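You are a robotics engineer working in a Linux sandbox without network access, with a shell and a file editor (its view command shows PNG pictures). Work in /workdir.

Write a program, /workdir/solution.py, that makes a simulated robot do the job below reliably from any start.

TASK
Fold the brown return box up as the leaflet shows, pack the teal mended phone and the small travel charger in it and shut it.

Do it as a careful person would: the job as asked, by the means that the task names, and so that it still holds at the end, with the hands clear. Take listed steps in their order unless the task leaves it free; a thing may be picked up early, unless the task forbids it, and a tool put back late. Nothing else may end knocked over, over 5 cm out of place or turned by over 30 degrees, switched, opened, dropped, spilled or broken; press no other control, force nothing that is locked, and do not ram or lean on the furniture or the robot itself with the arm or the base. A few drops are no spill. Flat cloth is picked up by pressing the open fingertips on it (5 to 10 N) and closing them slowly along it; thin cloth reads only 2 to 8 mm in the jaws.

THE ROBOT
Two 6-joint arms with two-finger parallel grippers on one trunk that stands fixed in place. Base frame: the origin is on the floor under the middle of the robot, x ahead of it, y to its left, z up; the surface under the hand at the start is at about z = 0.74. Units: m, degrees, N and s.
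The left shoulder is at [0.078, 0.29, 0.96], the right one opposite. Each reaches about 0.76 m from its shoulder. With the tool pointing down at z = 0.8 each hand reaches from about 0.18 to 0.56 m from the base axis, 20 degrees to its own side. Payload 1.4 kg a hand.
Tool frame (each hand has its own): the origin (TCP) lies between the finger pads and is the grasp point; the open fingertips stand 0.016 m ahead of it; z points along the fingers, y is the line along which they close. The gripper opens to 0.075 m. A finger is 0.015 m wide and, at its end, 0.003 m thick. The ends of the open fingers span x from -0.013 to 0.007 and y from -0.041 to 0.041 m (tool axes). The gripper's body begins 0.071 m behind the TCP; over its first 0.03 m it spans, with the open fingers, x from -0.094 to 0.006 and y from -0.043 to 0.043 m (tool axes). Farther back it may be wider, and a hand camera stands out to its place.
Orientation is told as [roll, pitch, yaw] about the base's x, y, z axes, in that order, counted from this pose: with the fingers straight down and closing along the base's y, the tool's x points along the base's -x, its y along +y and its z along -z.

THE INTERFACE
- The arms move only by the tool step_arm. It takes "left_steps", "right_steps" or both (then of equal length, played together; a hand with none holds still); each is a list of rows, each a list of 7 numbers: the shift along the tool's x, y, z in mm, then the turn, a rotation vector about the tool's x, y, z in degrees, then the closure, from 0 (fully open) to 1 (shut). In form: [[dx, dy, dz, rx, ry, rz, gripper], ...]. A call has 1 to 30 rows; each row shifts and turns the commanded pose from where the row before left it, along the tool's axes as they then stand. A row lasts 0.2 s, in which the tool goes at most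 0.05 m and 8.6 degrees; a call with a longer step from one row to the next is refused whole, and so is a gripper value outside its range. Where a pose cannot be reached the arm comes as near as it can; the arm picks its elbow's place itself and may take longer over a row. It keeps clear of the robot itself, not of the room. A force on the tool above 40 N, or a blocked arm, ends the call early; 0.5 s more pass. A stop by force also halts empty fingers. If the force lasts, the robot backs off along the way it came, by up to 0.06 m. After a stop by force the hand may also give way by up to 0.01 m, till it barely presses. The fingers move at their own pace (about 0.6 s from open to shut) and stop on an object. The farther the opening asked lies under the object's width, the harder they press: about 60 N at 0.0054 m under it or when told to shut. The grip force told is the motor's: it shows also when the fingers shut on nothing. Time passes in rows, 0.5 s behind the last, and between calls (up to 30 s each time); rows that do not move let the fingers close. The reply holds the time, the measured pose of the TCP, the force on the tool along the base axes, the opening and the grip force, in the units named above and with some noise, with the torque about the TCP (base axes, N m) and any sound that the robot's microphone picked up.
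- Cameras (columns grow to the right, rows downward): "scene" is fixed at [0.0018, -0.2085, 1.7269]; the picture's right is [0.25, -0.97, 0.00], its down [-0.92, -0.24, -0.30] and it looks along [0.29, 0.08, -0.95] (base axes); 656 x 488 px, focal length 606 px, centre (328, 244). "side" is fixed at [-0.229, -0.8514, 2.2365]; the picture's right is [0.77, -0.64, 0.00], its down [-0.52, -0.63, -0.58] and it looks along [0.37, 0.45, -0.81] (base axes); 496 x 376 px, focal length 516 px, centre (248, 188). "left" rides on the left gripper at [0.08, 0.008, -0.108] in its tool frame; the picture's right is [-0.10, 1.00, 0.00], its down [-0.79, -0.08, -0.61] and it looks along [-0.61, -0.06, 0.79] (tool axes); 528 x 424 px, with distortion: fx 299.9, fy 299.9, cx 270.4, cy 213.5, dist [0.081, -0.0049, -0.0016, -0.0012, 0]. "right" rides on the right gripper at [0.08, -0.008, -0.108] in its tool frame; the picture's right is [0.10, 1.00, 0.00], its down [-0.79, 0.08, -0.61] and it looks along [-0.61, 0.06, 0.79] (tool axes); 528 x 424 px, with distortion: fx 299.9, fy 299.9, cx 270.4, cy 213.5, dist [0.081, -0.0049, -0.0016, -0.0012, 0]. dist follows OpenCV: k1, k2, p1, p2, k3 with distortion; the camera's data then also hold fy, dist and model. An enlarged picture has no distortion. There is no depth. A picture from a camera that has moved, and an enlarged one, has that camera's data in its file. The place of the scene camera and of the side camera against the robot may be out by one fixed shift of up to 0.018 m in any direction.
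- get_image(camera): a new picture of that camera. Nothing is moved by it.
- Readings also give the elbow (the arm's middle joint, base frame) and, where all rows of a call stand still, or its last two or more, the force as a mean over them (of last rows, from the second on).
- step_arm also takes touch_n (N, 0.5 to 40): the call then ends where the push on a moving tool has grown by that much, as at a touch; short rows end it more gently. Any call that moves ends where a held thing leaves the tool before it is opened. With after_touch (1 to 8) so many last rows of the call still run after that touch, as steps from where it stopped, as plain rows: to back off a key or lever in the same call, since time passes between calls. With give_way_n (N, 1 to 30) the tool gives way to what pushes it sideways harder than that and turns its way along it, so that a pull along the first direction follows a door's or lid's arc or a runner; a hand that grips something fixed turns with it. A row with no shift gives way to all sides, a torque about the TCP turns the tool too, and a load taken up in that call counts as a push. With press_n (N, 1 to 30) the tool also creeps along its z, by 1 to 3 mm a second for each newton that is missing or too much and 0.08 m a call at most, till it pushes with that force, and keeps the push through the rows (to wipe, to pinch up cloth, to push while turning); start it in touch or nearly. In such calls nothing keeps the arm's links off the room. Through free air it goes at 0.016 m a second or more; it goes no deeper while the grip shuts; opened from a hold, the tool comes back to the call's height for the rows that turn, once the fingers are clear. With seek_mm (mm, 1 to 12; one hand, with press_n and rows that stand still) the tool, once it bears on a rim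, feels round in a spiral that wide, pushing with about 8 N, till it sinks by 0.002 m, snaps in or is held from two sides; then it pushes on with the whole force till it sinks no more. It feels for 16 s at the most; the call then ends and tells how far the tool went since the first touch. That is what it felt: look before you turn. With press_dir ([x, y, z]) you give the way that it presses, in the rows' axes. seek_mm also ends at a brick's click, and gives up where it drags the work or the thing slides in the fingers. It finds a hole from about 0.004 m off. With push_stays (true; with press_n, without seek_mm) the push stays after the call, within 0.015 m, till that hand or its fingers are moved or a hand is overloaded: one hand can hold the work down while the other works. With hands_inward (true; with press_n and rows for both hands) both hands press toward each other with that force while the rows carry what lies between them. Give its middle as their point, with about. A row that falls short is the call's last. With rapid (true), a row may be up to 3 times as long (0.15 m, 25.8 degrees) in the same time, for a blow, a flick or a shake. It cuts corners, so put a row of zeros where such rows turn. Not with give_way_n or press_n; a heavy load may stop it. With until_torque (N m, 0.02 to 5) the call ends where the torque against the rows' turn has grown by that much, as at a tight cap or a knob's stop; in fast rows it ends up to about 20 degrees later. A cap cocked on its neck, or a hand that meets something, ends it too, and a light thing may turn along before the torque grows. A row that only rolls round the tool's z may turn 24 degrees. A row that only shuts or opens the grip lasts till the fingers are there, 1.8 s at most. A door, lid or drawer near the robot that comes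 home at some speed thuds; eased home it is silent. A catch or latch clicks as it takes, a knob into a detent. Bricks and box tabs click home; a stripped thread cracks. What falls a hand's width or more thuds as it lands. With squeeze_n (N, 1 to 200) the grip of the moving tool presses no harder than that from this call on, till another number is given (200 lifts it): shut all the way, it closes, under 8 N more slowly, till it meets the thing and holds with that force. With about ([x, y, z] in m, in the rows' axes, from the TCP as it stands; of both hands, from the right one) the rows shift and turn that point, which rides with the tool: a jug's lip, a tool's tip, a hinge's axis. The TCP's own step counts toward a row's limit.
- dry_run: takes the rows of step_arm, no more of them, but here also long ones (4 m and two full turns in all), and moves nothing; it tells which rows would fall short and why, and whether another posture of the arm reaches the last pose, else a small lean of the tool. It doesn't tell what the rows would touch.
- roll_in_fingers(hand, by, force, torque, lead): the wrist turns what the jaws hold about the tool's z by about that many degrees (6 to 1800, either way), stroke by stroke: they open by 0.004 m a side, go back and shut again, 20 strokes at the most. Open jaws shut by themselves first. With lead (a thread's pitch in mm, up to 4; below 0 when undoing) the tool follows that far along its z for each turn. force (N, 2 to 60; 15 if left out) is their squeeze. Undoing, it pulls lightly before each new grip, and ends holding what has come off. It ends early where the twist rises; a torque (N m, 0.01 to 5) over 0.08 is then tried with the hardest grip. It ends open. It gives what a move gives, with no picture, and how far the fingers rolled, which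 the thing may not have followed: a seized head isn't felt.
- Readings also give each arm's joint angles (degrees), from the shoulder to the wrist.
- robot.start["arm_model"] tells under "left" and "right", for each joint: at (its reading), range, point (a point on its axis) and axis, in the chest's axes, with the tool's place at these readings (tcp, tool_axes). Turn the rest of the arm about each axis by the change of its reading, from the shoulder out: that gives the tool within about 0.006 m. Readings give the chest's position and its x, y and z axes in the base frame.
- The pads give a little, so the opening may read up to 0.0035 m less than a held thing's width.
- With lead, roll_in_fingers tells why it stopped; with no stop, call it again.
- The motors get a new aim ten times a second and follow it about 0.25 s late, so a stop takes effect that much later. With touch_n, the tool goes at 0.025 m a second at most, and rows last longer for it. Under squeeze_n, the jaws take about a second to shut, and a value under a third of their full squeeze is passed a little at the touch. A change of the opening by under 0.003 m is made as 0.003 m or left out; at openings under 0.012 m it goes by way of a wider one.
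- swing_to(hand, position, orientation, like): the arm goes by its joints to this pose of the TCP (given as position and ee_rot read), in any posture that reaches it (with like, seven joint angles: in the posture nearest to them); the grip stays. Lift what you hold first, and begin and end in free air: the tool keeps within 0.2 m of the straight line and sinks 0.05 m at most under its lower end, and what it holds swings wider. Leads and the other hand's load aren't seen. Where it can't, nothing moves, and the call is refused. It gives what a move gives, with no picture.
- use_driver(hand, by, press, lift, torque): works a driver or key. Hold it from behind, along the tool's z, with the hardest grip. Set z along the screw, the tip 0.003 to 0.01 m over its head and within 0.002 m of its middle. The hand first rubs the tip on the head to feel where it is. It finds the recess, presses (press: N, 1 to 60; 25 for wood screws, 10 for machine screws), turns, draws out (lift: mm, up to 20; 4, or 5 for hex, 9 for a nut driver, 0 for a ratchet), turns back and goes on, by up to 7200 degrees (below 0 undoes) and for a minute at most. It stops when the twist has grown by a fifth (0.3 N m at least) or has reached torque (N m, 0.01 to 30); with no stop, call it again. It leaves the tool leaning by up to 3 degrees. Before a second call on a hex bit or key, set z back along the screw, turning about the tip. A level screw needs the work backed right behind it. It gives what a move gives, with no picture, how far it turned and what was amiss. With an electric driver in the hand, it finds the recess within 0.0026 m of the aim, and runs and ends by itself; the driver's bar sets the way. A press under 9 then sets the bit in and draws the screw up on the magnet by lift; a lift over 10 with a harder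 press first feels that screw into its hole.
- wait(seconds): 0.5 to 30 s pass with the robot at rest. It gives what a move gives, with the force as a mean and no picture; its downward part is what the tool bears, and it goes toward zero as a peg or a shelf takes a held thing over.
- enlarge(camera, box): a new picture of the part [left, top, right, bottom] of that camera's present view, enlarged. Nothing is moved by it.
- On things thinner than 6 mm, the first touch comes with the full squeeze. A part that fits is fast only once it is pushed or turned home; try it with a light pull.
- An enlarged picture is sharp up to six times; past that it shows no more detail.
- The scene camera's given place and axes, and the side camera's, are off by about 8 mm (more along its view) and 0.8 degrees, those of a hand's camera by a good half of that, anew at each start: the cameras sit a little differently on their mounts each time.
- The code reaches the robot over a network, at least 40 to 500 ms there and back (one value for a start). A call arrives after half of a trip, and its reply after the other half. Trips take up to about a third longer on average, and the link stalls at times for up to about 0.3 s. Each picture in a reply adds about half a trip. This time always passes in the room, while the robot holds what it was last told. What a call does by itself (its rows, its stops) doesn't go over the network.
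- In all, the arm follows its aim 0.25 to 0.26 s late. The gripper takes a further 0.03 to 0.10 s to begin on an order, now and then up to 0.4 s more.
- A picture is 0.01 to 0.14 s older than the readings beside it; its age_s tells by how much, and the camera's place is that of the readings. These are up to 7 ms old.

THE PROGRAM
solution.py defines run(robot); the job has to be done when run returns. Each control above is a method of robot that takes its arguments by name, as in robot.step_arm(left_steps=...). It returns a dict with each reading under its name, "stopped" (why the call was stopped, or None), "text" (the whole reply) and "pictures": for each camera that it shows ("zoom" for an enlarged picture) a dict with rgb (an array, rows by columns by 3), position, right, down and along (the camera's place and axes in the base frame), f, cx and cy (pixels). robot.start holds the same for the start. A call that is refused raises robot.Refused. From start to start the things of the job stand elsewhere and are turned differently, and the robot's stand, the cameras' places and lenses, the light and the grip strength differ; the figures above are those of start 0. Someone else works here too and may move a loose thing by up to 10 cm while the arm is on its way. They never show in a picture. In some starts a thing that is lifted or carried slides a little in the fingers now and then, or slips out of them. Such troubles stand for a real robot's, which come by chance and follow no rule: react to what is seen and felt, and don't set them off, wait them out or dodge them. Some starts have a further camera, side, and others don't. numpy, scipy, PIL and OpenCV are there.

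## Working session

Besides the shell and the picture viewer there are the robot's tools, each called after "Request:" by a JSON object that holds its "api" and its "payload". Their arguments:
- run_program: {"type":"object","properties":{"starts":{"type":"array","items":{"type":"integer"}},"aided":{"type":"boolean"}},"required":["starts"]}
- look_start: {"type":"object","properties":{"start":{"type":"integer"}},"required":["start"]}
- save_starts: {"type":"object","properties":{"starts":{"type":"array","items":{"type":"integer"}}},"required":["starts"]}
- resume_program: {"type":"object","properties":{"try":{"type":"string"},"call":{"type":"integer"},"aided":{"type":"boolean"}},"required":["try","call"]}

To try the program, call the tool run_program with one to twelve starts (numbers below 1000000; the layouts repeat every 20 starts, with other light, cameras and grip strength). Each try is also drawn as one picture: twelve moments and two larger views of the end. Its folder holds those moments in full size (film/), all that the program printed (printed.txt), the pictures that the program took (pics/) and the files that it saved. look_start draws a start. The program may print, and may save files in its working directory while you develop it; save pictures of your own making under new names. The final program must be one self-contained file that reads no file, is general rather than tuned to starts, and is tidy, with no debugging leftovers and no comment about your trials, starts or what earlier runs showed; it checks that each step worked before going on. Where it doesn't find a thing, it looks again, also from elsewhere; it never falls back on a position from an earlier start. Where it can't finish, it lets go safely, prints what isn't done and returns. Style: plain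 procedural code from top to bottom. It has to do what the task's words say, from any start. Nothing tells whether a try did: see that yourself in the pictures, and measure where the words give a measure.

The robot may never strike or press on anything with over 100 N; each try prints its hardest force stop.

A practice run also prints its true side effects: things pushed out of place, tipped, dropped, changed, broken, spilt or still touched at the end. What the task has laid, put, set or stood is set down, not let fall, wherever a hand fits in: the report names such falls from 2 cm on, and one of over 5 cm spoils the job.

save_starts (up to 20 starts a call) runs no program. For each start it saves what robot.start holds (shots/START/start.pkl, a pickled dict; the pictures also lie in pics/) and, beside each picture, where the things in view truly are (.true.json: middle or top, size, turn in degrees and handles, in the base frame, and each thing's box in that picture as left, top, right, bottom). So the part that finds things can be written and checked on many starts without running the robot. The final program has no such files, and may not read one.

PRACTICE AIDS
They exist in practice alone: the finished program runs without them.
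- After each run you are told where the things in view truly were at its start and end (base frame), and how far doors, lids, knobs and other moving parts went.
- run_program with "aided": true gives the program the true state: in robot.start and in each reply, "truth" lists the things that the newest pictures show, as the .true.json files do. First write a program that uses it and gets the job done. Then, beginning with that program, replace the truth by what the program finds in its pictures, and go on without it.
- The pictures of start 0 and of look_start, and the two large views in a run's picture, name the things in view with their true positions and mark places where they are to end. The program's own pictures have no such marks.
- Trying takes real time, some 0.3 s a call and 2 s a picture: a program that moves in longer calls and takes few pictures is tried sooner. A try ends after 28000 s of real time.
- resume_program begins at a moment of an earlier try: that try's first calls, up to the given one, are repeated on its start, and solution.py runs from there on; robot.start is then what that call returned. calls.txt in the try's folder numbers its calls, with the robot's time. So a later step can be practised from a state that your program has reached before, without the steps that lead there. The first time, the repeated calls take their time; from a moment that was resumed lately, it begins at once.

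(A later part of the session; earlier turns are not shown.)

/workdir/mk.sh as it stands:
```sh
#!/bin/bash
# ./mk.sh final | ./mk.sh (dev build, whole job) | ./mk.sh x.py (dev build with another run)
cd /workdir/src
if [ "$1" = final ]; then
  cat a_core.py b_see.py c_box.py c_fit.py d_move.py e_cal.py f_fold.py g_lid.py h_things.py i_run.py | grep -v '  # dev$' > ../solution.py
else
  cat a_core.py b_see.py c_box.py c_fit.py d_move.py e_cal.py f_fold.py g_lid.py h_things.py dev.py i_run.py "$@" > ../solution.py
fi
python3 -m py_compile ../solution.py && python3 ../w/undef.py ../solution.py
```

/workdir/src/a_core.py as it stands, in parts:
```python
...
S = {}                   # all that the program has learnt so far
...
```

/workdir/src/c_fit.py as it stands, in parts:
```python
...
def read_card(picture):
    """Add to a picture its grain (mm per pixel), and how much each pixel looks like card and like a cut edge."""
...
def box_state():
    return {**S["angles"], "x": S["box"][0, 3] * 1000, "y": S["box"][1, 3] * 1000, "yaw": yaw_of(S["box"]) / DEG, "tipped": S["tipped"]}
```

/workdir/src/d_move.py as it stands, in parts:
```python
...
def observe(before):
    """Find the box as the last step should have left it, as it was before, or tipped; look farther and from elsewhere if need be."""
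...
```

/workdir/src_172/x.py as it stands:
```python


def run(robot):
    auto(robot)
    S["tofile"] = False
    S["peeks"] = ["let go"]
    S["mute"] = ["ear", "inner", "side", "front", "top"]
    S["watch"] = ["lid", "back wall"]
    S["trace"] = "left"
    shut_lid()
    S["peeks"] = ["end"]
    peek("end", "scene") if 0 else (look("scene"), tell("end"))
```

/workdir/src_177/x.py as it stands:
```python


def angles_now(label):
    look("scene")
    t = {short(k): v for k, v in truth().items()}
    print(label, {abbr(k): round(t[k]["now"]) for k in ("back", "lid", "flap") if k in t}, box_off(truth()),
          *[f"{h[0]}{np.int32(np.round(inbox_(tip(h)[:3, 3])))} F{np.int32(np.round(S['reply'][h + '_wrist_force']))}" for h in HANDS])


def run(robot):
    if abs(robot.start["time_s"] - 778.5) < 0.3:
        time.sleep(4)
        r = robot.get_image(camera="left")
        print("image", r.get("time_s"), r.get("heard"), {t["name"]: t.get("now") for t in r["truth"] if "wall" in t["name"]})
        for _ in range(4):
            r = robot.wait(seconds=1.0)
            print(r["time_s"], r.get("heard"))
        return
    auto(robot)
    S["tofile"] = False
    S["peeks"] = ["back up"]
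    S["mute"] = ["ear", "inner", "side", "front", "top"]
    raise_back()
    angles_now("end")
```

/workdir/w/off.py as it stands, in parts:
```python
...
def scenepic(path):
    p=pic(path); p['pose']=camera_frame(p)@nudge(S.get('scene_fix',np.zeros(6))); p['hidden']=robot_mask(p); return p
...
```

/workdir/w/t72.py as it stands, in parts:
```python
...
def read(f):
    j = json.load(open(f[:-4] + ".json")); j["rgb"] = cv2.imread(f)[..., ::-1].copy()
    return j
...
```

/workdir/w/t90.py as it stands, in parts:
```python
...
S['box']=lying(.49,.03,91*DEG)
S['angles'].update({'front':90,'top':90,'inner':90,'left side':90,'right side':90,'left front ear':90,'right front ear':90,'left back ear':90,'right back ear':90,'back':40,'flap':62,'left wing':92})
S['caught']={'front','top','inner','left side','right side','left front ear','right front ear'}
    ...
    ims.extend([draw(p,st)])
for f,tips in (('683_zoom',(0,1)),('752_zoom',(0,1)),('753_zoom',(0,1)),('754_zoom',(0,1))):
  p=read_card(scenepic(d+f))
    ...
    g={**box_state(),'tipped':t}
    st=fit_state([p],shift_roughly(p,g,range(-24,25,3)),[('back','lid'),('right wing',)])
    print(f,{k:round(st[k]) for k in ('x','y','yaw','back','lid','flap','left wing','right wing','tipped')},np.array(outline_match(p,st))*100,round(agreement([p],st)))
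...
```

```bash
cd /workdir; cat > w/t95.py <<'EOF'
src=open('/workdir/w/t90.py').read().split("ims=[]")[0]
exec(src)
S['angles']={k:np.float64(v) for k,v in S['angles'].items()}
S['angles']['right wing']=np.float64(89)
def report(pictures,state,match,seen): print({k:round(float(state[k])) for k in ('x','y','yaw','back','lid','flap','left wing','right wing','tipped')},match,seen)
import time
for f in ('683_zoom','752_zoom'):
    p=read_card(scenepic(d+f))
    look_at_box=lambda states,margin:p
    S['touched']=[('back','lid'),('right wing',)]
    t=time.time(); observe(box_state()); print(S['tipped'],type(S['tipped']),time.time()-t)
EOF
python3 w/t95.py; cat src/x.py; ./mk.sh x.py
```

```text
[427.1  86.9 747.4] [399.9 162.7 746. ] 6.031498042911621 0.2551618943040117
{'x': 490, 'y': 46, 'yaw': 94, 'back': 39, 'lid': 1, 'flap': 62, 'left wing': 94, 'right wing': 1, 'tipped': 0} 1.0 0.9998102106661606
False <class 'bool'> 3.289316415786743
{'x': 492, 'y': 41, 'yaw': 91, 'back': 39, 'lid': 2, 'flap': 62, 'left wing': 92, 'right wing': 95, 'tipped': 1} 0.9987425337944043 0.9998428167243005
True <class 'bool'> 2.4974968433380127


real_rock_back = rock_back


def rock_back():
    if S["tipped"] or S.get("blind"):
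        print("ROCK", end=" ")
        real_rock_back()
        S["blind"] = True
twice: {'rock_back'} lines 2590 longest 239
```

Request:
{"api": "run_program", "payload": {"starts": [1038,1058,1040,1041,1042,1043,1044,1045,1046,1047,1048,1049]}}

```text
start 1038: the program ran to its end; ended at 1598 s after 902 calls; force stops 0; side effects: none; picture: runs/184_start1038/film.png
truly, at the start (base frame, m): brown return box middle [0.426, 0.084, 0.747], turned -26.0 degrees; teal mended phone middle [0.462, -0.308, 0.754], turned -12.0 degrees; brown return box inside top [0.426, 0.086, 0.749], turned -26.0 degrees; small travel charger middle [0.44, -0.213, 0.757], turned -26.0 degrees; brown return box left lid wing middle [0.413, 0.267, 0.747], turned to 0.0 degrees (shut 90.0, open 0.0); brown return box left back ear middle [0.37, 0.2, 0.747], turned to 0.0 degrees (shut 90.0, open 0.0); brown return box lid flap middle [0.525, 0.29, 0.747], turned to -0.0 degrees (shut 90.0, open 0.0); brown return box lid middle [0.494, 0.226, 0.747], turned to -0.0 degrees (shut 90.0, open 0.0); brown return box left side middle [0.335, 0.128, 0.747], turned to 0.0 degrees (shut 90.0, open 0.0); brown return box back wall middle [0.461, 0.157, 0.747], turned to 0.0 degrees (shut 90.0, open 0.0)
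truly, at the end (base frame, m): brown return box middle [0.35, 0.099, 0.747], turned -7.0 degrees; teal mended phone middle [0.351, 0.122, 0.757], turned -8.0 degrees; brown return box inside top [0.35, 0.101, 0.749], turned -7.0 degrees; small travel charger middle [0.356, 0.071, 0.76], turned -7.0 degrees; brown return box left back ear middle [0.298, 0.164, 0.767], turned to 89.9 degrees (shut 90.0, open 0.0); brown return box back wall middle [0.357, 0.161, 0.767], turned to 87.0 degrees (shut 90.0, open 0.0); brown return box left lid wing middle [0.274, 0.113, 0.769], turned to 91.5 degrees (shut 90.0, open 0.0); brown return box left side middle [0.269, 0.109, 0.767], turned to 89.7 degrees (shut 90.0, open 0.0); brown return box right back ear middle [0.415, 0.15, 0.766], turned to 89.8 degrees (shut 90.0, open 0.0); brown return box lid middle [0.351, 0.106, 0.784], turned to 95.8 degrees (shut 90.0, open 0.0)
truly, parts that move: brown return box left lid wing turns from 90 (shut) to 0 (open) degrees: 0 at the start, 0 to 172 on the way, 91.5 at the end; brown return box left back ear turns from 90 (shut) to 0 (open) degrees: 0 at the start, -3.9 to 167.9 on the way, 89.9 at the end; brown return box lid flap turns from 90 (shut) to 0 (open) degrees: -0 at the start, -1.4 to 113.9 on the way, 83.7 at the end; brown return box lid turns from 90 (shut) to 0 (open) degrees: -0 at the start, -0.6 to 95.8 on the way, 95.8 at the end; brown return box left side turns from 90 (shut) to 0 (open) degrees: 0 at the start, -2.1 to 136.3 on the way, 89.7 at the end; brown return box back wall turns from 90 (shut) to 0 (open) degrees: 0 at the start, -1.1 to 90.8 on the way, 87 at the end; brown return box left front ear turns from 90 (shut) to 0 (open) degrees: 0 at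 the start, -3.9 to 150.8 on the way, 89.5 at the end; brown return box front wall turns from 90 (shut) to 0 (open) degrees: -0 at the start, -1.1 to 91.7 on the way, 89.3 at the end
cal [(7, 4), (7, 8)] edge 0.162 5 0.261
42 thebox 432,87,-26
64 board' 375,82,-85
110 firsts 380,90,-86 Rside 72
f 1.4 r 58 f 2.8 c -5 170 second 391,84,-84 Lside 78
192 thebox 393,90,-2
297 theear 394,94,-2 LfrE 83 LbkE 92 RfrE 85 RbkE 94
321 thebox 390,91,6
f 2.5 f 2.5 >> 394 click, click p 4 409 frontw 390,97,7
431 thebox 360,-9,6
473 backwa 357,-12,6 bk 42
f 2.8 r 58 f 4.2 c 0 530 lid'sf 357,-10,5 TIPPED flap 65
ROCK 540 lid'sf 357,-12,5
562 thebox 490,40,91
f 2.1 [ the other arm] r 50 f 2.8 c 2 ROCK 635 leftwi 493,44,93 Lwing 94
f 4.2 r 58 f 2.8 c 1 ROCK 712 rightw 496,41,91 Rwing 96
735 thebox 356,87,-6
783 thepho 356,88,-6
832 thecha 356,87,-6
z -3 902 thelid 355,101,-7 bk 87 lid 92 flap 86
The box is folded, packed and shut.

start 1058: the program ran to its end; ended at 1345 s after 934 calls; force stops 0; side effects: none; picture: runs/184_start1058/film.png
truly, at the start (base frame, m): brown return box middle [0.426, 0.084, 0.747], turned -26.0 degrees; teal mended phone middle [0.462, -0.308, 0.754], turned -12.0 degrees; brown return box inside top [0.426, 0.086, 0.749], turned -26.0 degrees; small travel charger middle [0.44, -0.213, 0.757], turned -26.0 degrees; brown return box left lid wing middle [0.413, 0.267, 0.747], turned to 0.0 degrees (shut 90.0, open 0.0); brown return box left back ear middle [0.37, 0.2, 0.747], turned to 0.0 degrees (shut 90.0, open 0.0); brown return box lid flap middle [0.525, 0.29, 0.747], turned to -0.0 degrees (shut 90.0, open 0.0); brown return box lid middle [0.494, 0.226, 0.747], turned to -0.0 degrees (shut 90.0, open 0.0);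 brown return box left side middle [0.335, 0.128, 0.747], turned to 0.0 degrees (shut 90.0, open 0.0); brown return box back wall middle [0.461, 0.157, 0.747], turned to 0.0 degrees (shut 90.0, open 0.0)
truly, at the end (base frame, m): brown return box middle [0.343, 0.096, 0.747], turned -5.0 degrees; brown return box inside top [0.343, 0.098, 0.749], turned -5.0 degrees; small travel charger middle [0.352, 0.073, 0.76], turned -7.0 degrees; brown return box left back ear middle [0.289, 0.159, 0.767], turned to 89.8 degrees (shut 90.0, open 0.0); brown return box back wall middle [0.348, 0.158, 0.767], turned to 86.9 degrees (shut 90.0, open 0.0); brown return box left lid wing middle [0.267, 0.108, 0.771], turned to 90.4 degrees (shut 90.0, open 0.0); brown return box left side middle [0.262, 0.103, 0.767], turned to 89.7 degrees (shut 90.0, open 0.0); brown return box right back ear middle [0.407, 0.149, 0.767], turned to 89.6 degrees (shut 90.0, open 0.0); brown return box lid middle [0.344, 0.103, 0.785], turned to 94.7 degrees (shut 90.0, open 0.0)
truly, parts that move: brown return box left lid wing turns from 90 (shut) to 0 (open) degrees: 0 at the start, 0 to 172 on the way, 90.4 at the end; brown return box left back ear turns from 90 (shut) to 0 (open) degrees: 0 at the start, -15.5 to 169.1 on the way, 89.8 at the end; brown return box lid flap turns from 90 (shut) to 0 (open) degrees: -0 at the start, -0 to 118.6 on the way, 84.7 at the end; brown return box lid turns from 90 (shut) to 0 (open) degrees: -0 at the start, -0.5 to 94.7 on the way, 94.7 at the end; brown return box left side turns from 90 (shut) to 0 (open) degrees: 0 at the start, -1 to 141.5 on the way, 89.7 at the end; brown return box back wall turns from 90 (shut) to 0 (open) degrees: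 0 at the start, -1 to 90.7 on the way, 86.9 at the end; brown return box left front ear turns from 90 (shut) to 0 (open) degrees: 0 at the start, -15.6 to 149.8 on the way, 89.5 at the end; brown return box front wall turns from 90 (shut) to 0 (open) degrees: -0 at the start, -1.4 to 91.9 on the way, 89.3 at the end
cal [(7, 2), (7, 8)] edge 0.162 5 0.262
42 thebox 434,85,-26
64 board' 395,89,-83
111 firsts 396,90,-83 Rside 72
f 2.1 r 58 f 8.4 c -5 182 second 404,84,-82 Lside 82
205 thebox 393,87,-11
225 thebox 394,91,7
333 theear 395,92,7 LfrE 80 LbkE 92 RfrE 85 RbkE 94
f 4.6 f 4.6 >> 416 click, click p 4 431 frontw 397,99,8 RbkE 87
452 thebox 363,-15,7
495 backwa 365,-19,7 bk 41
f 5.6 r 58 f 3.5 c 1 558 lid'sf 365,-17,7 TIPPED flap 64
ROCK 567 lid'sf 365,-18,6
593 thebox 490,37,92
f 4.2 [ the other arm] r 50 f 1.4 c 2 ROCK 665 leftwi 494,40,94 Lwing 92
f 7.0 r 58 f 3.5 c 1 ROCK 742 rightw 497,36,92 Rwing 95
766 thebox 357,88,-5
815 thepho 357,88,-5
865 thecha 357,88,-5
z -2 934 thelid 351,98,-5 bk 88 lid 92 flap 86
The box is folded, packed and shut.

start 1040: the program ran to its end; ended at 1434 s after 1055 calls; force stops 1, the hardest at 40 N; side effects: none; picture: runs/184_start1040/film.png
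truly, at the start (base frame, m): brown return box middle [0.461, 0.104, 0.747], turned 41.0 degrees; teal mended phone middle [0.468, -0.189, 0.754], turned 89.0 degrees; brown return box inside top [0.46, 0.105, 0.749], turned 41.0 degrees; small travel charger middle [0.251, -0.179, 0.757], turned -36.0 degrees; brown return box left back ear middle [0.332, 0.099, 0.747], turned to 0.0 degrees (shut 90.0, open 0.0); brown return box left lid wing middle [0.287, 0.165, 0.747], turned to 0.0 degrees (shut 90.0, open 0.0); brown return box left side middle [0.384, 0.037, 0.747], turned to -0.0 degrees (shut 90.0, open 0.0); brown return box back wall middle [0.408, 0.165, 0.747], turned to -0.0 degrees (shut 90.0, open 0.0); brown return box lid middle [0.358, 0.223, 0.747], turned to -0.0 degrees (shut 90.0, open 0.0); brown return box left front ear middle [0.438, -0.025, 0.747], turned to -0.0 degrees (shut 90.0, open 0.0); brown return box lid flap middle [0.311, 0.277, 0.747], turned to -0.0 degrees (shut 90.0, open 0.0); brown return box front wall middle [0.514, 0.042, 0.747], turned to -0.0 degrees (shut 90.0, open 0.0); brown return box right back ear middle [0.484, 0.23, 0.747], turned to 0.0 degrees (shut 90.0, open 0.0); brown return box right lid wing middle [0.425, 0.284, 0.747], turned to 0.0 degrees (shut 90.0, open 0.0); brown return box wall top middle [0.529, 0.025, 0.747], turned to 0.0 degrees (shut 90.0, open 0.0); brown return box right side middle [0.537, 0.17, 0.747], turned to 0.0 degrees (shut 90.0, open 0.0)
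truly, at the end (base frame, m): brown return box middle [0.35, 0.12, 0.747], turned -7.0 degrees; teal mended phone middle [0.351, 0.143, 0.757], turned -6.0 degrees; brown return box inside top [0.35, 0.122, 0.749], turned -7.0 degrees; small travel charger middle [0.353, 0.093, 0.76], turned -7.0 degrees; brown return box left back ear middle [0.298, 0.185, 0.767], turned to 89.8 degrees (shut 90.0, open 0.0); brown return box back wall middle [0.357, 0.182, 0.767], turned to 87.0 degrees (shut 90.0, open 0.0); brown return box left lid wing middle [0.274, 0.134, 0.77], turned to 87.2 degrees (shut 90.0, open 0.0); brown return box left side middle [0.269, 0.129, 0.767], turned to 89.7 degrees (shut 90.0, open 0.0); brown return box lid middle [0.351, 0.127, 0.784], turned to 95.2 degrees (shut 90.0, open 0.0); brown return box right back ear middle [0.416, 0.171, 0.767], turned to 90.0 degrees (shut 90.0, open 0.0); brown return box left front ear middle [0.287, 0.069, 0.767], turned to 89.5 degrees (shut 90.0, open 0.0); brown return box right lid wing middle [0.427, 0.116, 0.77], turned to 91.9 degrees (shut 90.0, open 0.0); leaflet middle [0.618, -0.301, 0.879], turned -94.0 degrees
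truly, parts that move: brown return box left back ear turns from 90 (shut) to 0 (open) degrees: 0 at the start, -5.3 to 170.1 on the way, 89.8 at the end; brown return box left lid wing turns from 90 (shut) to 0 (open) degrees: 0 at the start, 0 to 164.2 on the way, 87.2 at the end; brown return box left side turns from 90 (shut) to 0 (open) degrees: -0 at the start, -0 to 137.3 on the way, 89.7 at the end; brown return box back wall turns from 90 (shut) to 0 (open) degrees: -0 at the start, -1.2 to 90.9 on the way, 87 at the end; brown return box lid turns from 90 (shut) to 0 (open) degrees: -0 at the start, -0.8 to 95.2 on the way, 95.2 at the end; brown return box left front ear turns from 90 (shut) to 0 (open) degrees: -0 at the start, -5.3 to 149.2 on the way, 89.5 at the end; brown return box lid flap turns from 90 (shut) to 0 (open) degrees: -0 at the start, -1.1 to 112.6 on the way, 84.3 at the end; brown return box front wall turns from 90 (shut) to 0 (open) degrees: -0 at the start, -0.9 to 91.7 on the way, 89.4 at the end
cal [(7, 4), (7, 12)] edge 0.2 -2 0.216
42 thebox 455,108,41
60 board' 422,123,88
106 firsts 423,130,89 Lside 70
f 2.1 r 58 f 4.9 c 0 170 second 425,130,88 Rside 80
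192 thebox 374,131,-0
[e robot's body] STOP fold_ear:1594/fold_ears row 6 (left hand): the force on the tool passed its limit a
Could not fold in the ears this time: stopped in row 6 (left hand): the force on the tool passed its limit at 40 N (the readings are from after the stop); the commanded pose is now the measured one
289 theear 348,132,4 LfrE 80 LbkE 92 RbkE 92
307 thebox 374,129,-1
344 theear 374,130,-1 RfrE 78
f 3.2 f 3.2 >> 429 click, click p 6 STOP ease_off:373/press_on_ row 2 (left hand): the held thing left the tool; the comman
445 frontw 370,134,-1
466 thebox 337,29,-2
506 backwa 336,25,-2 bk 37 lid 12
f 4.9 r 58 f 1.4 c 1 563 lid'sf 337,28,-3 TIPPED lid 4 flap 63
ROCK 572 lid'sf 336,26,-3
596 thebox 470,64,90
f 4.9 [ the other arm] r 50 f 3.5 c -1 ROCK 670 leftwi 474,71,92 Lwing 85
f 5.6 r 58 f 2.8 c 0 ROCK 747 rightw 478,67,90 Rwing 93
771 thebox 344,110,-6
Could not pack the phone this time: row 1 steps farther than a row can; nothing moved
801 thepho 344,110,-6
STOP pack:2202/pack_next row 4 (right hand): the held thing left the tool; the comma
Could not pack the phone this time: stopped in row 4 (right hand): the held thing left the tool; the commanded pose is now the measured one
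846 thepho 344,110,-6
phone 0.06 [19.5 63.5  0. ] -0.59
904 thepho 344,110,-6
[e robot's body] [e robot's body] [e robot's body] [e robot's body] [e robot's body] [e robot's body] [e robot's body] [e robot's body] [e robot's body] [e robot's body] [e robot's body] 986 thecha 344,110,-6
z -2 1055 thelid 344,123,-6 bk 89 lid 92 flap 86
The box is folded, packed and shut.

start 1041: the program ran to its end; ended at 1441 s after 931 calls; force stops 0; side effects: none; picture: runs/184_start1041/film.png
truly, at the start (base frame, m): brown return box middle [0.468, 0.18, 0.747], turned -55.0 degrees; teal mended phone middle [0.472, -0.236, 0.754], turned 148.0 degrees; brown return box inside top [0.469, 0.181, 0.749], turned -55.0 degrees; small travel charger middle [0.416, -0.12, 0.757], turned -45.0 degrees; brown return box left side middle [0.409, 0.263, 0.747], turned to -0.0 degrees (shut 90.0, open 0.0); brown return box left front ear middle [0.342, 0.216, 0.747], turned to -0.0 degrees (shut 90.0, open 0.0); brown return box left back ear middle [0.476, 0.309, 0.747], turned to 0.0 degrees (shut 90.0, open 0.0); brown return box left lid wing middle [0.546, 0.347, 0.747], turned to 0.0 degrees (shut 90.0, open 0.0); brown return box front wall middle [0.401, 0.134, 0.747], turned to -0.0 degrees (shut 90.0, open 0.0); brown return box back wall middle [0.534, 0.227, 0.747], turned to -0.0 degrees (shut 90.0, open 0.0); brown return box wall top middle [0.382, 0.12, 0.747], turned to 0.0 degrees (shut 90.0, open 0.0); brown return box inner wall middle [0.364, 0.108, 0.747], turned to 0.0 degrees (shut 90.0, open 0.0); brown return box lid middle [0.596, 0.27, 0.747], turned to -0.0 degrees (shut 90.0, open 0.0)
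truly, at the end (base frame, m): brown return box middle [0.356, 0.125, 0.747], turned -7.0 degrees; teal mended phone middle [0.362, 0.147, 0.757], turned 174.0 degrees; brown return box inside top [0.356, 0.127, 0.749], turned -7.0 degrees; small travel charger middle [0.345, 0.102, 0.76], turned 173.0 degrees; brown return box left back ear middle [0.304, 0.19, 0.766], turned to 89.9 degrees (shut 90.0, open 0.0); brown return box back wall middle [0.363, 0.187, 0.767], turned to 87.0 degrees (shut 90.0, open 0.0); brown return box left lid wing middle [0.28, 0.139, 0.77], turned to 92.1 degrees (shut 90.0, open 0.0); brown return box left side middle [0.275, 0.135, 0.767], turned to 91.0 degrees (shut 90.0, open 0.0); brown return box lid middle [0.357, 0.132, 0.784], turned to 95.4 degrees (shut 90.0, open 0.0); brown return box right back ear middle [0.421, 0.176, 0.767], turned to 89.7 degrees (shut 90.0, open 0.0); brown return box left front ear middle [0.293, 0.074, 0.766], turned to 89.5 degrees (shut 90.0, open 0.0); brown return box right lid wing middle [0.434, 0.121, 0.77], turned to 87.2 degrees (shut 90.0, open 0.0)
truly, parts that move: brown return box left side turns from 90 (shut) to 0 (open) degrees: -0 at the start, -3.2 to 134.3 on the way, 91 at the end; brown return box left front ear turns from 90 (shut) to 0 (open) degrees: -0 at the start, -1.3 to 151.5 on the way, 89.5 at the end; brown return box left back ear turns from 90 (shut) to 0 (open) degrees: 0 at the start, -1.3 to 170.3 on the way, 89.9 at the end; brown return box left lid wing turns from 90 (shut) to 0 (open) degrees: 0 at the start, 0 to 172 on the way, 92.1 at the end; brown return box front wall turns from 90 (shut) to 0 (open) degrees: -0 at the start, -1.1 to 91.7 on the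 way, 89.4 at the end; brown return box back wall turns from 90 (shut) to 0 (open) degrees: -0 at the start, -0.8 to 90.9 on the way, 87 at the end; brown return box wall top turns from 90 (shut) to 0 (open) degrees: 0 at the start, -0.2 to 98.1 on the way, 77.5 at the end; brown return box inner wall turns from 90 (shut) to 0 (open) degrees: 0 at the start, 0 to 109.6 on the way, 101.2 at the end
cal [(7, 8), (7, 12)] edge 0.238 0 0.29
42 thebox 459,180,-55
64 board' 367,157,-92
110 firsts 370,164,-93 Rside 72
f 1.4 r 58 f 2.1 c -5 171 second 380,153,-91 Lside 71
194 thebox 385,165,0
301 theear 385,168,0 LfrE 82 LbkE 94 RfrE 79 RbkE 93
f 2.5 f 2.5 p 0 p 8 p 8 >> 429 click, click STOP ease_off:373/press_on_ row 2 (left hand): the held thing left the tool; the comman
443 frontw 379,171,-0
464 thebox 345,65,0
505 backwa 344,60,1 bk 41
f 4.2 r 58 f 1.4 c 0 563 lid'sf 343,61,-0 TIPPED flap 60
ROCK 574 lid'sf 344,62,-0
596 thebox 485,109,90
f 5.6 [ the other arm] r 50 f 2.1 c 0 ROCK 670 leftwi 489,115,92 Lwing 90
f 5.6 r 58 f 0.7 c 0 ROCK 743 rightw 492,111,90 Rwing 88
766 thebox 348,112,-6 flap 63
phone 0.06 [-5.8  2.9  0. ] -1.09
812 thepho 349,112,-6 flap 63
862 thecha 348,113,-6
z -2 931 thelid 347,125,-7 bk 86 lid 92 flap 86
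The box is folded, packed and shut.

start 1042: the program ran to its end; ended at 1293 s after 913 calls; force stops 0; side effects: none; picture: runs/184_start1042/film.png
truly, at the start (base frame, m): brown return box middle [0.51, 0.247, 0.747], turned 135.0 degrees; teal mended phone middle [0.472, -0.142, 0.754], turned -161.0 degrees; brown return box inside top [0.509, 0.246, 0.749], turned 135.0 degrees; small travel charger middle [0.411, -0.047, 0.757], turned -152.0 degrees; brown return box right side middle [0.439, 0.319, 0.747], turned to 0.0 degrees (shut 90.0, open 0.0); brown return box right back ear middle [0.382, 0.262, 0.747], turned to 0.0 degrees (shut 90.0, open 0.0); brown return box right front ear middle [0.498, 0.377, 0.747], turned to -0.0 degrees (shut 90.0, open 0.0); brown return box right lid wing middle [0.332, 0.199, 0.747], turned to 0.0 degrees (shut 90.0, open 0.0)
truly, at the end (base frame, m): brown return box middle [0.351, 0.143, 0.747], turned -6.0 degrees; teal mended phone middle [0.353, 0.165, 0.757], turned 175.0 degrees; brown return box inside top [0.351, 0.145, 0.749], turned -6.0 degrees; small travel charger middle [0.342, 0.117, 0.76], turned 175.0 degrees; brown return box left back ear middle [0.299, 0.208, 0.767], turned to 89.3 degrees (shut 90.0, open 0.0); brown return box back wall middle [0.358, 0.205, 0.767], turned to 86.9 degrees (shut 90.0, open 0.0); brown return box left lid wing middle [0.275, 0.157, 0.77], turned to 87.3 degrees (shut 90.0, open 0.0); brown return box left side middle [0.27, 0.152, 0.767], turned to 89.7 degrees (shut 90.0, open 0.0); brown return box lid middle [0.352, 0.15, 0.784], turned to 95.2 degrees (shut 90.0, open 0.0); brown return box right back ear middle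 [0.417, 0.194, 0.767], turned to 89.3 degrees (shut 90.0, open 0.0); brown return box left front ear middle [0.288, 0.091, 0.767], turned to 89.5 degrees (shut 90.0, open 0.0); brown return box right lid wing middle [0.428, 0.139, 0.77], turned to 89.6 degrees (shut 90.0, open 0.0); brown return box wall top middle [0.345, 0.085, 0.787], turned to 79.8 degrees (shut 90.0, open 0.0); brown return box lid flap middle [0.346, 0.093, 0.767], turned to 84.2 degrees (shut 90.0, open 0.0); brown return box right side middle [0.432, 0.134, 0.767], turned to 89.7 degrees (shut 90.0, open 0.0); brown return box inner wall middle [0.345, 0.088, 0.769], turned to 99.0 degrees (shut 90.0, open 0.0)
truly, parts that move: brown return box right side turns from 90 (shut) to 0 (open) degrees: 0 at the start, -1.5 to 138 on the way, 89.7 at the end; brown return box right back ear turns from 90 (shut) to 0 (open) degrees: 0 at the start, -7.7 to 168.4 on the way, 89.3 at the end; brown return box right front ear turns from 90 (shut) to 0 (open) degrees: -0 at the start, -7.7 to 150.4 on the way, 89.5 at the end; brown return box right lid wing turns from 90 (shut) to 0 (open) degrees: 0 at the start, 0 to 171.8 on the way, 89.6 at the end; brown return box back wall turns from 90 (shut) to 0 (open) degrees: -0 at the start, -0.5 to 90.9 on the way, 86.9 at the end; brown return box lid turns from 90 (shut) to 0 (open) degrees: 0 at the start, -0.6 to 95.2 on the way, 95.2 at the end; brown return box front wall turns from 90 (shut) to 0 (open) degrees: -0 at the start, -0.8 to 91.7 on the way, 89.3 at the end; brown return box left back ear turns from 90 (shut) to 0 (open) degrees: 0 at the start, -1 to 168.8 on the way, 89.3 at the end
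cal [(7, 2), (6, 8)] edge 0.342 0 0.296
67 thebox 508,249,135
88 board' 421,269,89
134 firsts 421,274,90 Lside 72
f 2.1 r 58 f 6.3 c -1 207 second 422,271,88 Rside 78
229 thebox 379,170,1
333 theear 380,173,1 LfrE 82 LbkE 91 RfrE 81 RbkE 90
f 2.5 f 2.5 >> 418 click, click p 3 433 frontw 381,182,1
453 thebox 344,89,0
494 backwa 343,79,-0 bk 40
f 4.2 [ the other arm] r 50 f 0.7 c 0 554 lid'sf 343,81,-1 TIPPED flap 61
ROCK 564 lid'sf 343,79,-1
583 thebox 489,172,90
f 4.9 r 50 f 4.9 c 0 ROCK 661 leftwi 492,177,92 Lwing 87
f 2.8 r 58 f 0.7 c 1 ROCK 730 rightw 495,174,90 Rwing 93
754 thebox 351,131,-6
800 thepho 351,131,-6
843 thecha 351,131,-6
z 0 913 thelid 349,144,-6 bk 87 lid 92 flap 86
The box is folded, packed and shut.

start 1043: the program ran to its end; ended at 1431 s after 914 calls; force stops 0; side effects: none; picture: runs/184_start1043/film.png
truly, at the start (base frame, m): brown return box middle [0.36, 0.168, 0.747], turned -36.0 degrees; teal mended phone middle [0.382, -0.218, 0.754], turned -21.0 degrees; brown return box inside top [0.361, 0.169, 0.749], turned -36.0 degrees; small travel charger middle [0.431, -0.121, 0.757], turned 101.0 degrees; brown return box front wall middle [0.313, 0.102, 0.747], turned to -0.0 degrees (shut 90.0, open 0.0); brown return box wall top middle [0.299, 0.083, 0.747], turned to 0.0 degrees (shut 90.0, open 0.0); brown return box inner wall middle [0.286, 0.065, 0.747], turned to 0.0 degrees (shut 90.0, open 0.0); brown return box left front ear middle [0.23, 0.16, 0.747], turned to 0.0 degrees (shut 90.0, open 0.0); brown return box right front ear middle [0.394, 0.042, 0.747], turned to -0.0 degrees (shut 90.0, open 0.0); brown return box left side middle [0.278, 0.227, 0.747], turned to 0.0 degrees (shut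 90.0, open 0.0); brown return box right side middle [0.442, 0.109, 0.747], turned to -0.0 degrees (shut 90.0, open 0.0); brown return box back wall middle [0.407, 0.234, 0.747], turned to 0.0 degrees (shut 90.0, open 0.0); brown return box left back ear middle [0.325, 0.292, 0.747], turned to 0.0 degrees (shut 90.0, open 0.0); brown return box right back ear middle [0.489, 0.174, 0.747], turned to 0.0 degrees (shut 90.0, open 0.0); black work board middle [0.459, -0.1, 0.743], turned -90.0 degrees; brown return box lid middle [0.452, 0.295, 0.747], turned to -0.0 degrees (shut 90.0, open 0.0)
truly, at the end (base frame, m): brown return box middle [0.345, 0.122, 0.747], turned -5.0 degrees; teal mended phone middle [0.35, 0.145, 0.757], turned -4.0 degrees; brown return box inside top [0.345, 0.124, 0.749], turned -5.0 degrees; small travel charger middle [0.349, 0.096, 0.76], turned -5.0 degrees; brown return box back wall middle [0.351, 0.184, 0.767], turned to 86.8 degrees (shut 90.0, open 0.0); brown return box left lid wing middle [0.269, 0.134, 0.772], turned to 91.5 degrees (shut 90.0, open 0.0); brown return box left side middle [0.264, 0.13, 0.767], turned to 91.4 degrees (shut 90.0, open 0.0); brown return box lid middle [0.345, 0.129, 0.786], turned to 93.7 degrees (shut 90.0, open 0.0); brown return box right back ear middle [0.409, 0.174, 0.767], turned to 89.9 degrees (shut 90.0, open 0.0); brown return box right lid wing middle [0.422, 0.119, 0.772], turned to 89.0 degrees (shut 90.0, open 0.0)
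truly, parts that move: brown return box front wall turns from 90 (shut) to 0 (open) degrees: -0 at the start, -1.4 to 91.7 on the way, 89.4 at the end; brown return box wall top turns from 90 (shut) to 0 (open) degrees: 0 at the start, -0.2 to 98.2 on the way, 79 at the end; brown return box inner wall turns from 90 (shut) to 0 (open) degrees: 0 at the start, 0 to 108.6 on the way, 99.7 at the end; brown return box left front ear turns from 90 (shut) to 0 (open) degrees: 0 at the start, -1.4 to 149.1 on the way, 89.5 at the end; brown return box right front ear turns from 90 (shut) to 0 (open) degrees: -0 at the start, -0 to 150 on the way, 89.5 at the end; brown return box left side turns from 90 (shut) to 0 (open) degrees: 0 at the start, -0.7 to 134.6 on the way, 91.4 at the end; brown return box right side turns from 90 (shut) to 0 (open) degrees: -0 at the start, -0 to 133.5 on the way, 89.7 at the end; brown return box back wall turns from 90 (shut) to 0 (open) degrees: 0 at the start, -1 to 90.9 on the way, 86.8 at the end
cal [(7, 6), (7, 10)] edge 0.243 0 0.197
42 thebox 362,170,-35
64 board' 371,175,-89
108 firsts 375,184,-91 Rside 70
f 1.4 r 58 f 2.1 c -4 169 second 386,176,-88 Lside 76
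194 thebox 386,171,-0
303 theear 388,174,0 LfrE 82 LbkE 93 RfrE 79 RbkE 95
f 3.2 f 3.2 p 3 >> 404 click, click p 3 419 frontw 385,189,1
439 thebox 344,68,0
483 backwa 346,65,0 bk 41
f 6.3 r 58 f 1.4 c 1 543 lid'sf 345,69,-1 TIPPED flap 66
ROCK 552 lid'sf 345,69,-1
574 thebox 480,114,90
f 4.9 [ the other arm] r 50 f 2.8 c 0 ROCK 652 leftwi 484,120,93 Lwing 91
f 4.2 r 58 f 0.0 c 2 ROCK 723 rightw 487,118,91 Rwing 91
747 thebox 350,112,-6
794 thepho 350,112,-6
845 thecha 350,112,-6
z 0 914 thelid 347,125,-5 bk 88 lid 92 flap 86
The box is folded, packed and shut.

start 1044: the program ran to its end; ended at 1338 s after 889 calls; force stops 0; side effects: none; picture: runs/184_start1044/film.png
truly, at the start (base frame, m): brown return box middle [0.497, 0.166, 0.747], turned 90.0 degrees; teal mended phone middle [0.49, -0.159, 0.754], turned -164.0 degrees; brown return box inside top [0.495, 0.166, 0.749], turned 90.0 degrees; small travel charger middle [0.297, -0.114, 0.757], turned -117.0 degrees; brown return box lid middle [0.339, 0.166, 0.747], turned to 0.0 degrees (shut 90.0, open 0.0); brown return box back wall middle [0.415, 0.166, 0.747], turned to 0.0 degrees (shut 90.0, open 0.0); brown return box right lid wing middle [0.336, 0.257, 0.747], turned to 0.0 degrees (shut 90.0, open 0.0); brown return box lid flap middle [0.268, 0.165, 0.747], turned to 0.0 degrees (shut 90.0, open 0.0); brown return box right back ear middle [0.416, 0.267, 0.747], turned to 0.0 degrees (shut 90.0, open 0.0); brown return box left lid wing middle [0.337, 0.074, 0.747], turned to 0.0 degrees (shut 90.0, open 0.0); brown return box left back ear middle [0.417, 0.065, 0.747], turned to 0.0 degrees (shut 90.0, open 0.0); brown return box right side middle [0.496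, 0.267, 0.747], turned to -0.0 degrees (shut 90.0, open 0.0); brown return box left side middle [0.497, 0.065, 0.747], turned to -0.0 degrees (shut 90.0, open 0.0); brown return box front wall middle [0.578, 0.167, 0.747], turned to -0.0 degrees (shut 90.0, open 0.0); brown return box right front ear middle [0.579, 0.267, 0.747], turned to -0.0 degrees (shut 90.0, open 0.0); brown return box wall top middle [0.601, 0.167, 0.747], turned to 0.0 degrees (shut 90.0, open 0.0)
truly, at the end (base frame, m): brown return box middle [0.347, 0.119, 0.747], turned -7.0 degrees; brown return box inside top [0.347, 0.121, 0.749], turned -7.0 degrees; brown return box left back ear middle [0.295, 0.184, 0.766], turned to 89.5 degrees (shut 90.0, open 0.0); brown return box back wall middle [0.354, 0.181, 0.767], turned to 87.0 degrees (shut 90.0, open 0.0); brown return box left lid wing middle [0.271, 0.133, 0.769], turned to 92.1 degrees (shut 90.0, open 0.0); brown return box left side middle [0.266, 0.129, 0.767], turned to 90.8 degrees (shut 90.0, open 0.0); brown return box right back ear middle [0.413, 0.17, 0.767], turned to 89.7 degrees (shut 90.0, open 0.0); brown return box lid middle [0.348, 0.126, 0.784], turned to 95.8 degrees (shut 90.0, open 0.0); brown return box left front ear middle [0.283, 0.068, 0.767], turned to 89.5 degrees (shut 90.0, open 0.0)
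truly, parts that move: brown return box lid turns from 90 (shut) to 0 (open) degrees: 0 at the start, -0.4 to 95.8 on the way, 95.8 at the end; brown return box back wall turns from 90 (shut) to 0 (open) degrees: 0 at the start, -1.1 to 90.8 on the way, 87 at the end; brown return box right lid wing turns from 90 (shut) to 0 (open) degrees: 0 at the start, 0 to 172 on the way, 90.7 at the end; brown return box lid flap turns from 90 (shut) to 0 (open) degrees: 0 at the start, -1.3 to 112.8 on the way, 83.7 at the end; brown return box right back ear turns from 90 (shut) to 0 (open) degrees: 0 at the start, -7 to 169.7 on the way, 89.7 at the end; brown return box left lid wing turns from 90 (shut) to 0 (open) degrees: 0 at the start, 0 to 172 on the way, 92.1 at the end; brown return box left back ear turns from 90 (shut) to 0 (open) degrees: 0 at the start, 0 to 171 on the way, 89.5 at the end; brown return box right side turns from 90 (shut) to 0 (open) degrees: -0 at the start, -2.8 to 137.6 on the way, 89.7 at the end
cal [(7, 10), (7, 14)] edge 0.243 0 0.246
42 thebox 494,169,90
60 board' 421,168,96
107 firsts 423,177,99 Lside 68
f 2.1 r 58 f 5.6 c -2 169 second 427,175,97 Rside 81
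193 thebox 376,170,1
300 theear 376,172,1 LfrE 81 LbkE 95 RfrE 79 RbkE 92
f 2.5 f 2.5 >> 384 click, click p 3 399 frontw 376,178,1
418 thebox 344,69,0
460 backwa 340,62,-1 bk 43
f 4.9 [ the other arm] r 50 f 0.7 c 1 518 lid'sf 340,64,-1 TIPPED flap 60
ROCK 528 lid'sf 340,63,-1
551 thebox 479,114,90
f 2.8 [ the other arm] r 50 f 4.2 c -2 ROCK 624 leftwi 483,121,92 Lwing 91
f 2.8 r 58 f 0.7 c 0 ROCK 694 rightw 486,118,91 Rwing 94
718 thebox 347,109,-6
769 thepho 347,109,-6
820 thecha 347,109,-6
z 0 889 thelid 345,122,-7 bk 88 lid 92 flap 86
The box is folded, packed and shut.

start 1045: the program ran to its end; ended at 1302 s after 912 calls; force stops 0; side effects: none; picture: runs/184_start1045/film.png
truly, at the start (base frame, m): brown return box middle [0.481, 0.249, 0.747], turned 134.0 degrees; teal mended phone middle [0.525, -0.035, 0.754], turned 40.0 degrees; brown return box inside top [0.479, 0.248, 0.749], turned 134.0 degrees; small travel charger middle [0.305, -0.094, 0.757], turned -83.0 degrees; brown return box right back ear middle [0.352, 0.265, 0.747], turned to 0.0 degrees (shut 90.0, open 0.0); brown return box right lid wing middle [0.303, 0.202, 0.747], turned to 0.0 degrees (shut 90.0, open 0.0); brown return box lid middle [0.368, 0.139, 0.747], turned to 0.0 degrees (shut 90.0, open 0.0); brown return box right side middle [0.41, 0.321, 0.747], turned to 0.0 degrees (shut 90.0, open 0.0); brown return box back wall middle [0.422, 0.192, 0.747], turned to -0.0 degrees (shut 90.0, open 0.0); brown return box lid flap middle [0.317, 0.089, 0.747], turned to 0.0 degrees (shut 90.0, open 0.0); brown return box right front ear middle [0.469, 0.379, 0.747], turned to -0.0 degrees (shut 90.0, open 0.0); brown return box left lid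 wing middle [0.43, 0.072, 0.747], turned to 0.0 degrees (shut 90.0, open 0.0); brown return box left back ear middle [0.494, 0.121, 0.747], turned to 0.0 degrees (shut 90.0, open 0.0); brown return box front wall middle [0.539, 0.306, 0.747], turned to -0.0 degrees (shut 90.0, open 0.0); brown return box left side middle [0.551, 0.177, 0.747], turned to 0.0 degrees (shut 90.0, open 0.0); brown return box wall top middle [0.555, 0.322, 0.747], turned to 0.0 degrees (shut 90.0, open 0.0)
truly, at the end (base frame, m): brown return box middle [0.366, 0.128, 0.747], turned -7.0 degrees; teal mended phone middle [0.369, 0.153, 0.757], turned -7.0 degrees; brown return box inside top [0.367, 0.13, 0.749], turned -7.0 degrees; small travel charger middle [0.353, 0.105, 0.76], turned 174.0 degrees; brown return box left back ear middle [0.315, 0.193, 0.767], turned to 89.2 degrees (shut 90.0, open 0.0); brown return box back wall middle [0.374, 0.19, 0.767], turned to 86.8 degrees (shut 90.0, open 0.0); brown return box left lid wing middle [0.291, 0.142, 0.771], turned to 92.0 degrees (shut 90.0, open 0.0); brown return box left side middle [0.285, 0.138, 0.767], turned to 89.7 degrees (shut 90.0, open 0.0); brown return box lid middle [0.367, 0.135, 0.785], turned to 94.2 degrees (shut 90.0, open 0.0); brown return box right back ear middle [0.432, 0.179, 0.767], turned to 89.4 degrees (shut 90.0, open 0.0); brown return box left front ear middle [0.302, 0.077, 0.767], turned to 89.5 degrees (shut 90.0, open 0.0); brown return box right lid wing middle [0.444, 0.124, 0.771], turned to 89.8 degrees (shut 90.0, open 0.0)
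truly, parts that move: brown return box right back ear turns from 90 (shut) to 0 (open) degrees: 0 at the start, -8 to 168.8 on the way, 89.4 at the end; brown return box right lid wing turns from 90 (shut) to 0 (open) degrees: 0 at the start, 0 to 169.1 on the way, 89.8 at the end; brown return box lid turns from 90 (shut) to 0 (open) degrees: 0 at the start, -0.3 to 94.2 on the way, 94.2 at the end; brown return box right side turns from 90 (shut) to 0 (open) degrees: 0 at the start, -1.3 to 138.2 on the way, 89.7 at the end; brown return box back wall turns from 90 (shut) to 0 (open) degrees: -0 at the start, -0.5 to 90.9 on the way, 86.8 at the end; brown return box lid flap turns from 90 (shut) to 0 (open) degrees: 0 at the start, -0.9 to 117.9 on the way, 85.2 at the end; brown return box right front ear turns from 90 (shut) to 0 (open) degrees: -0 at the start, -8.1 to 149.4 on the way, 89.5 at the end; brown return box left lid wing turns from 90 (shut) to 0 (open) degrees: 0 at the start, 0 to 172 on the way, 92 at the end
cal [(7, 6), (7, 10)] edge 0.348 3 0.25
67 thebox 471,256,135
89 board' 422,280,91
134 firsts 422,286,92 Lside 73
f 1.4 r 58 f 7.0 c -1 201 second 426,284,90 Rside 78
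221 thebox 392,166,3
330 theear 393,168,3 LfrE 78 LbkE 94 RfrE 79 RbkE 91
f 3.2 f 3.2 >> 413 click, click p 4 428 frontw 388,175,3
450 thebox 357,89,3
492 backwa 356,90,3 bk 44
f 4.2 r 58 f 0.7 c 1 550 lid'sf 357,91,3 TIPPED flap 58
ROCK 560 lid'sf 357,90,3
582 thebox 484,183,90
f 6.3 r 50 f 3.5 c -1 ROCK 658 leftwi 487,188,92 Lwing 90
f 4.2 r 58 f 0.7 c 1 ROCK 730 rightw 490,186,92 Rwing 89
754 thebox 360,132,-6
799 thepho 360,132,-6
846 thecha 360,132,-6
z 0 912 thelid 358,133,-6 bk 87 lid 92 flap 86
The box is folded, packed and shut.

start 1046: the program ran to its end; ended at 1352 s after 864 calls; force stops 0; side effects: none; picture: runs/184_start1046/film.png
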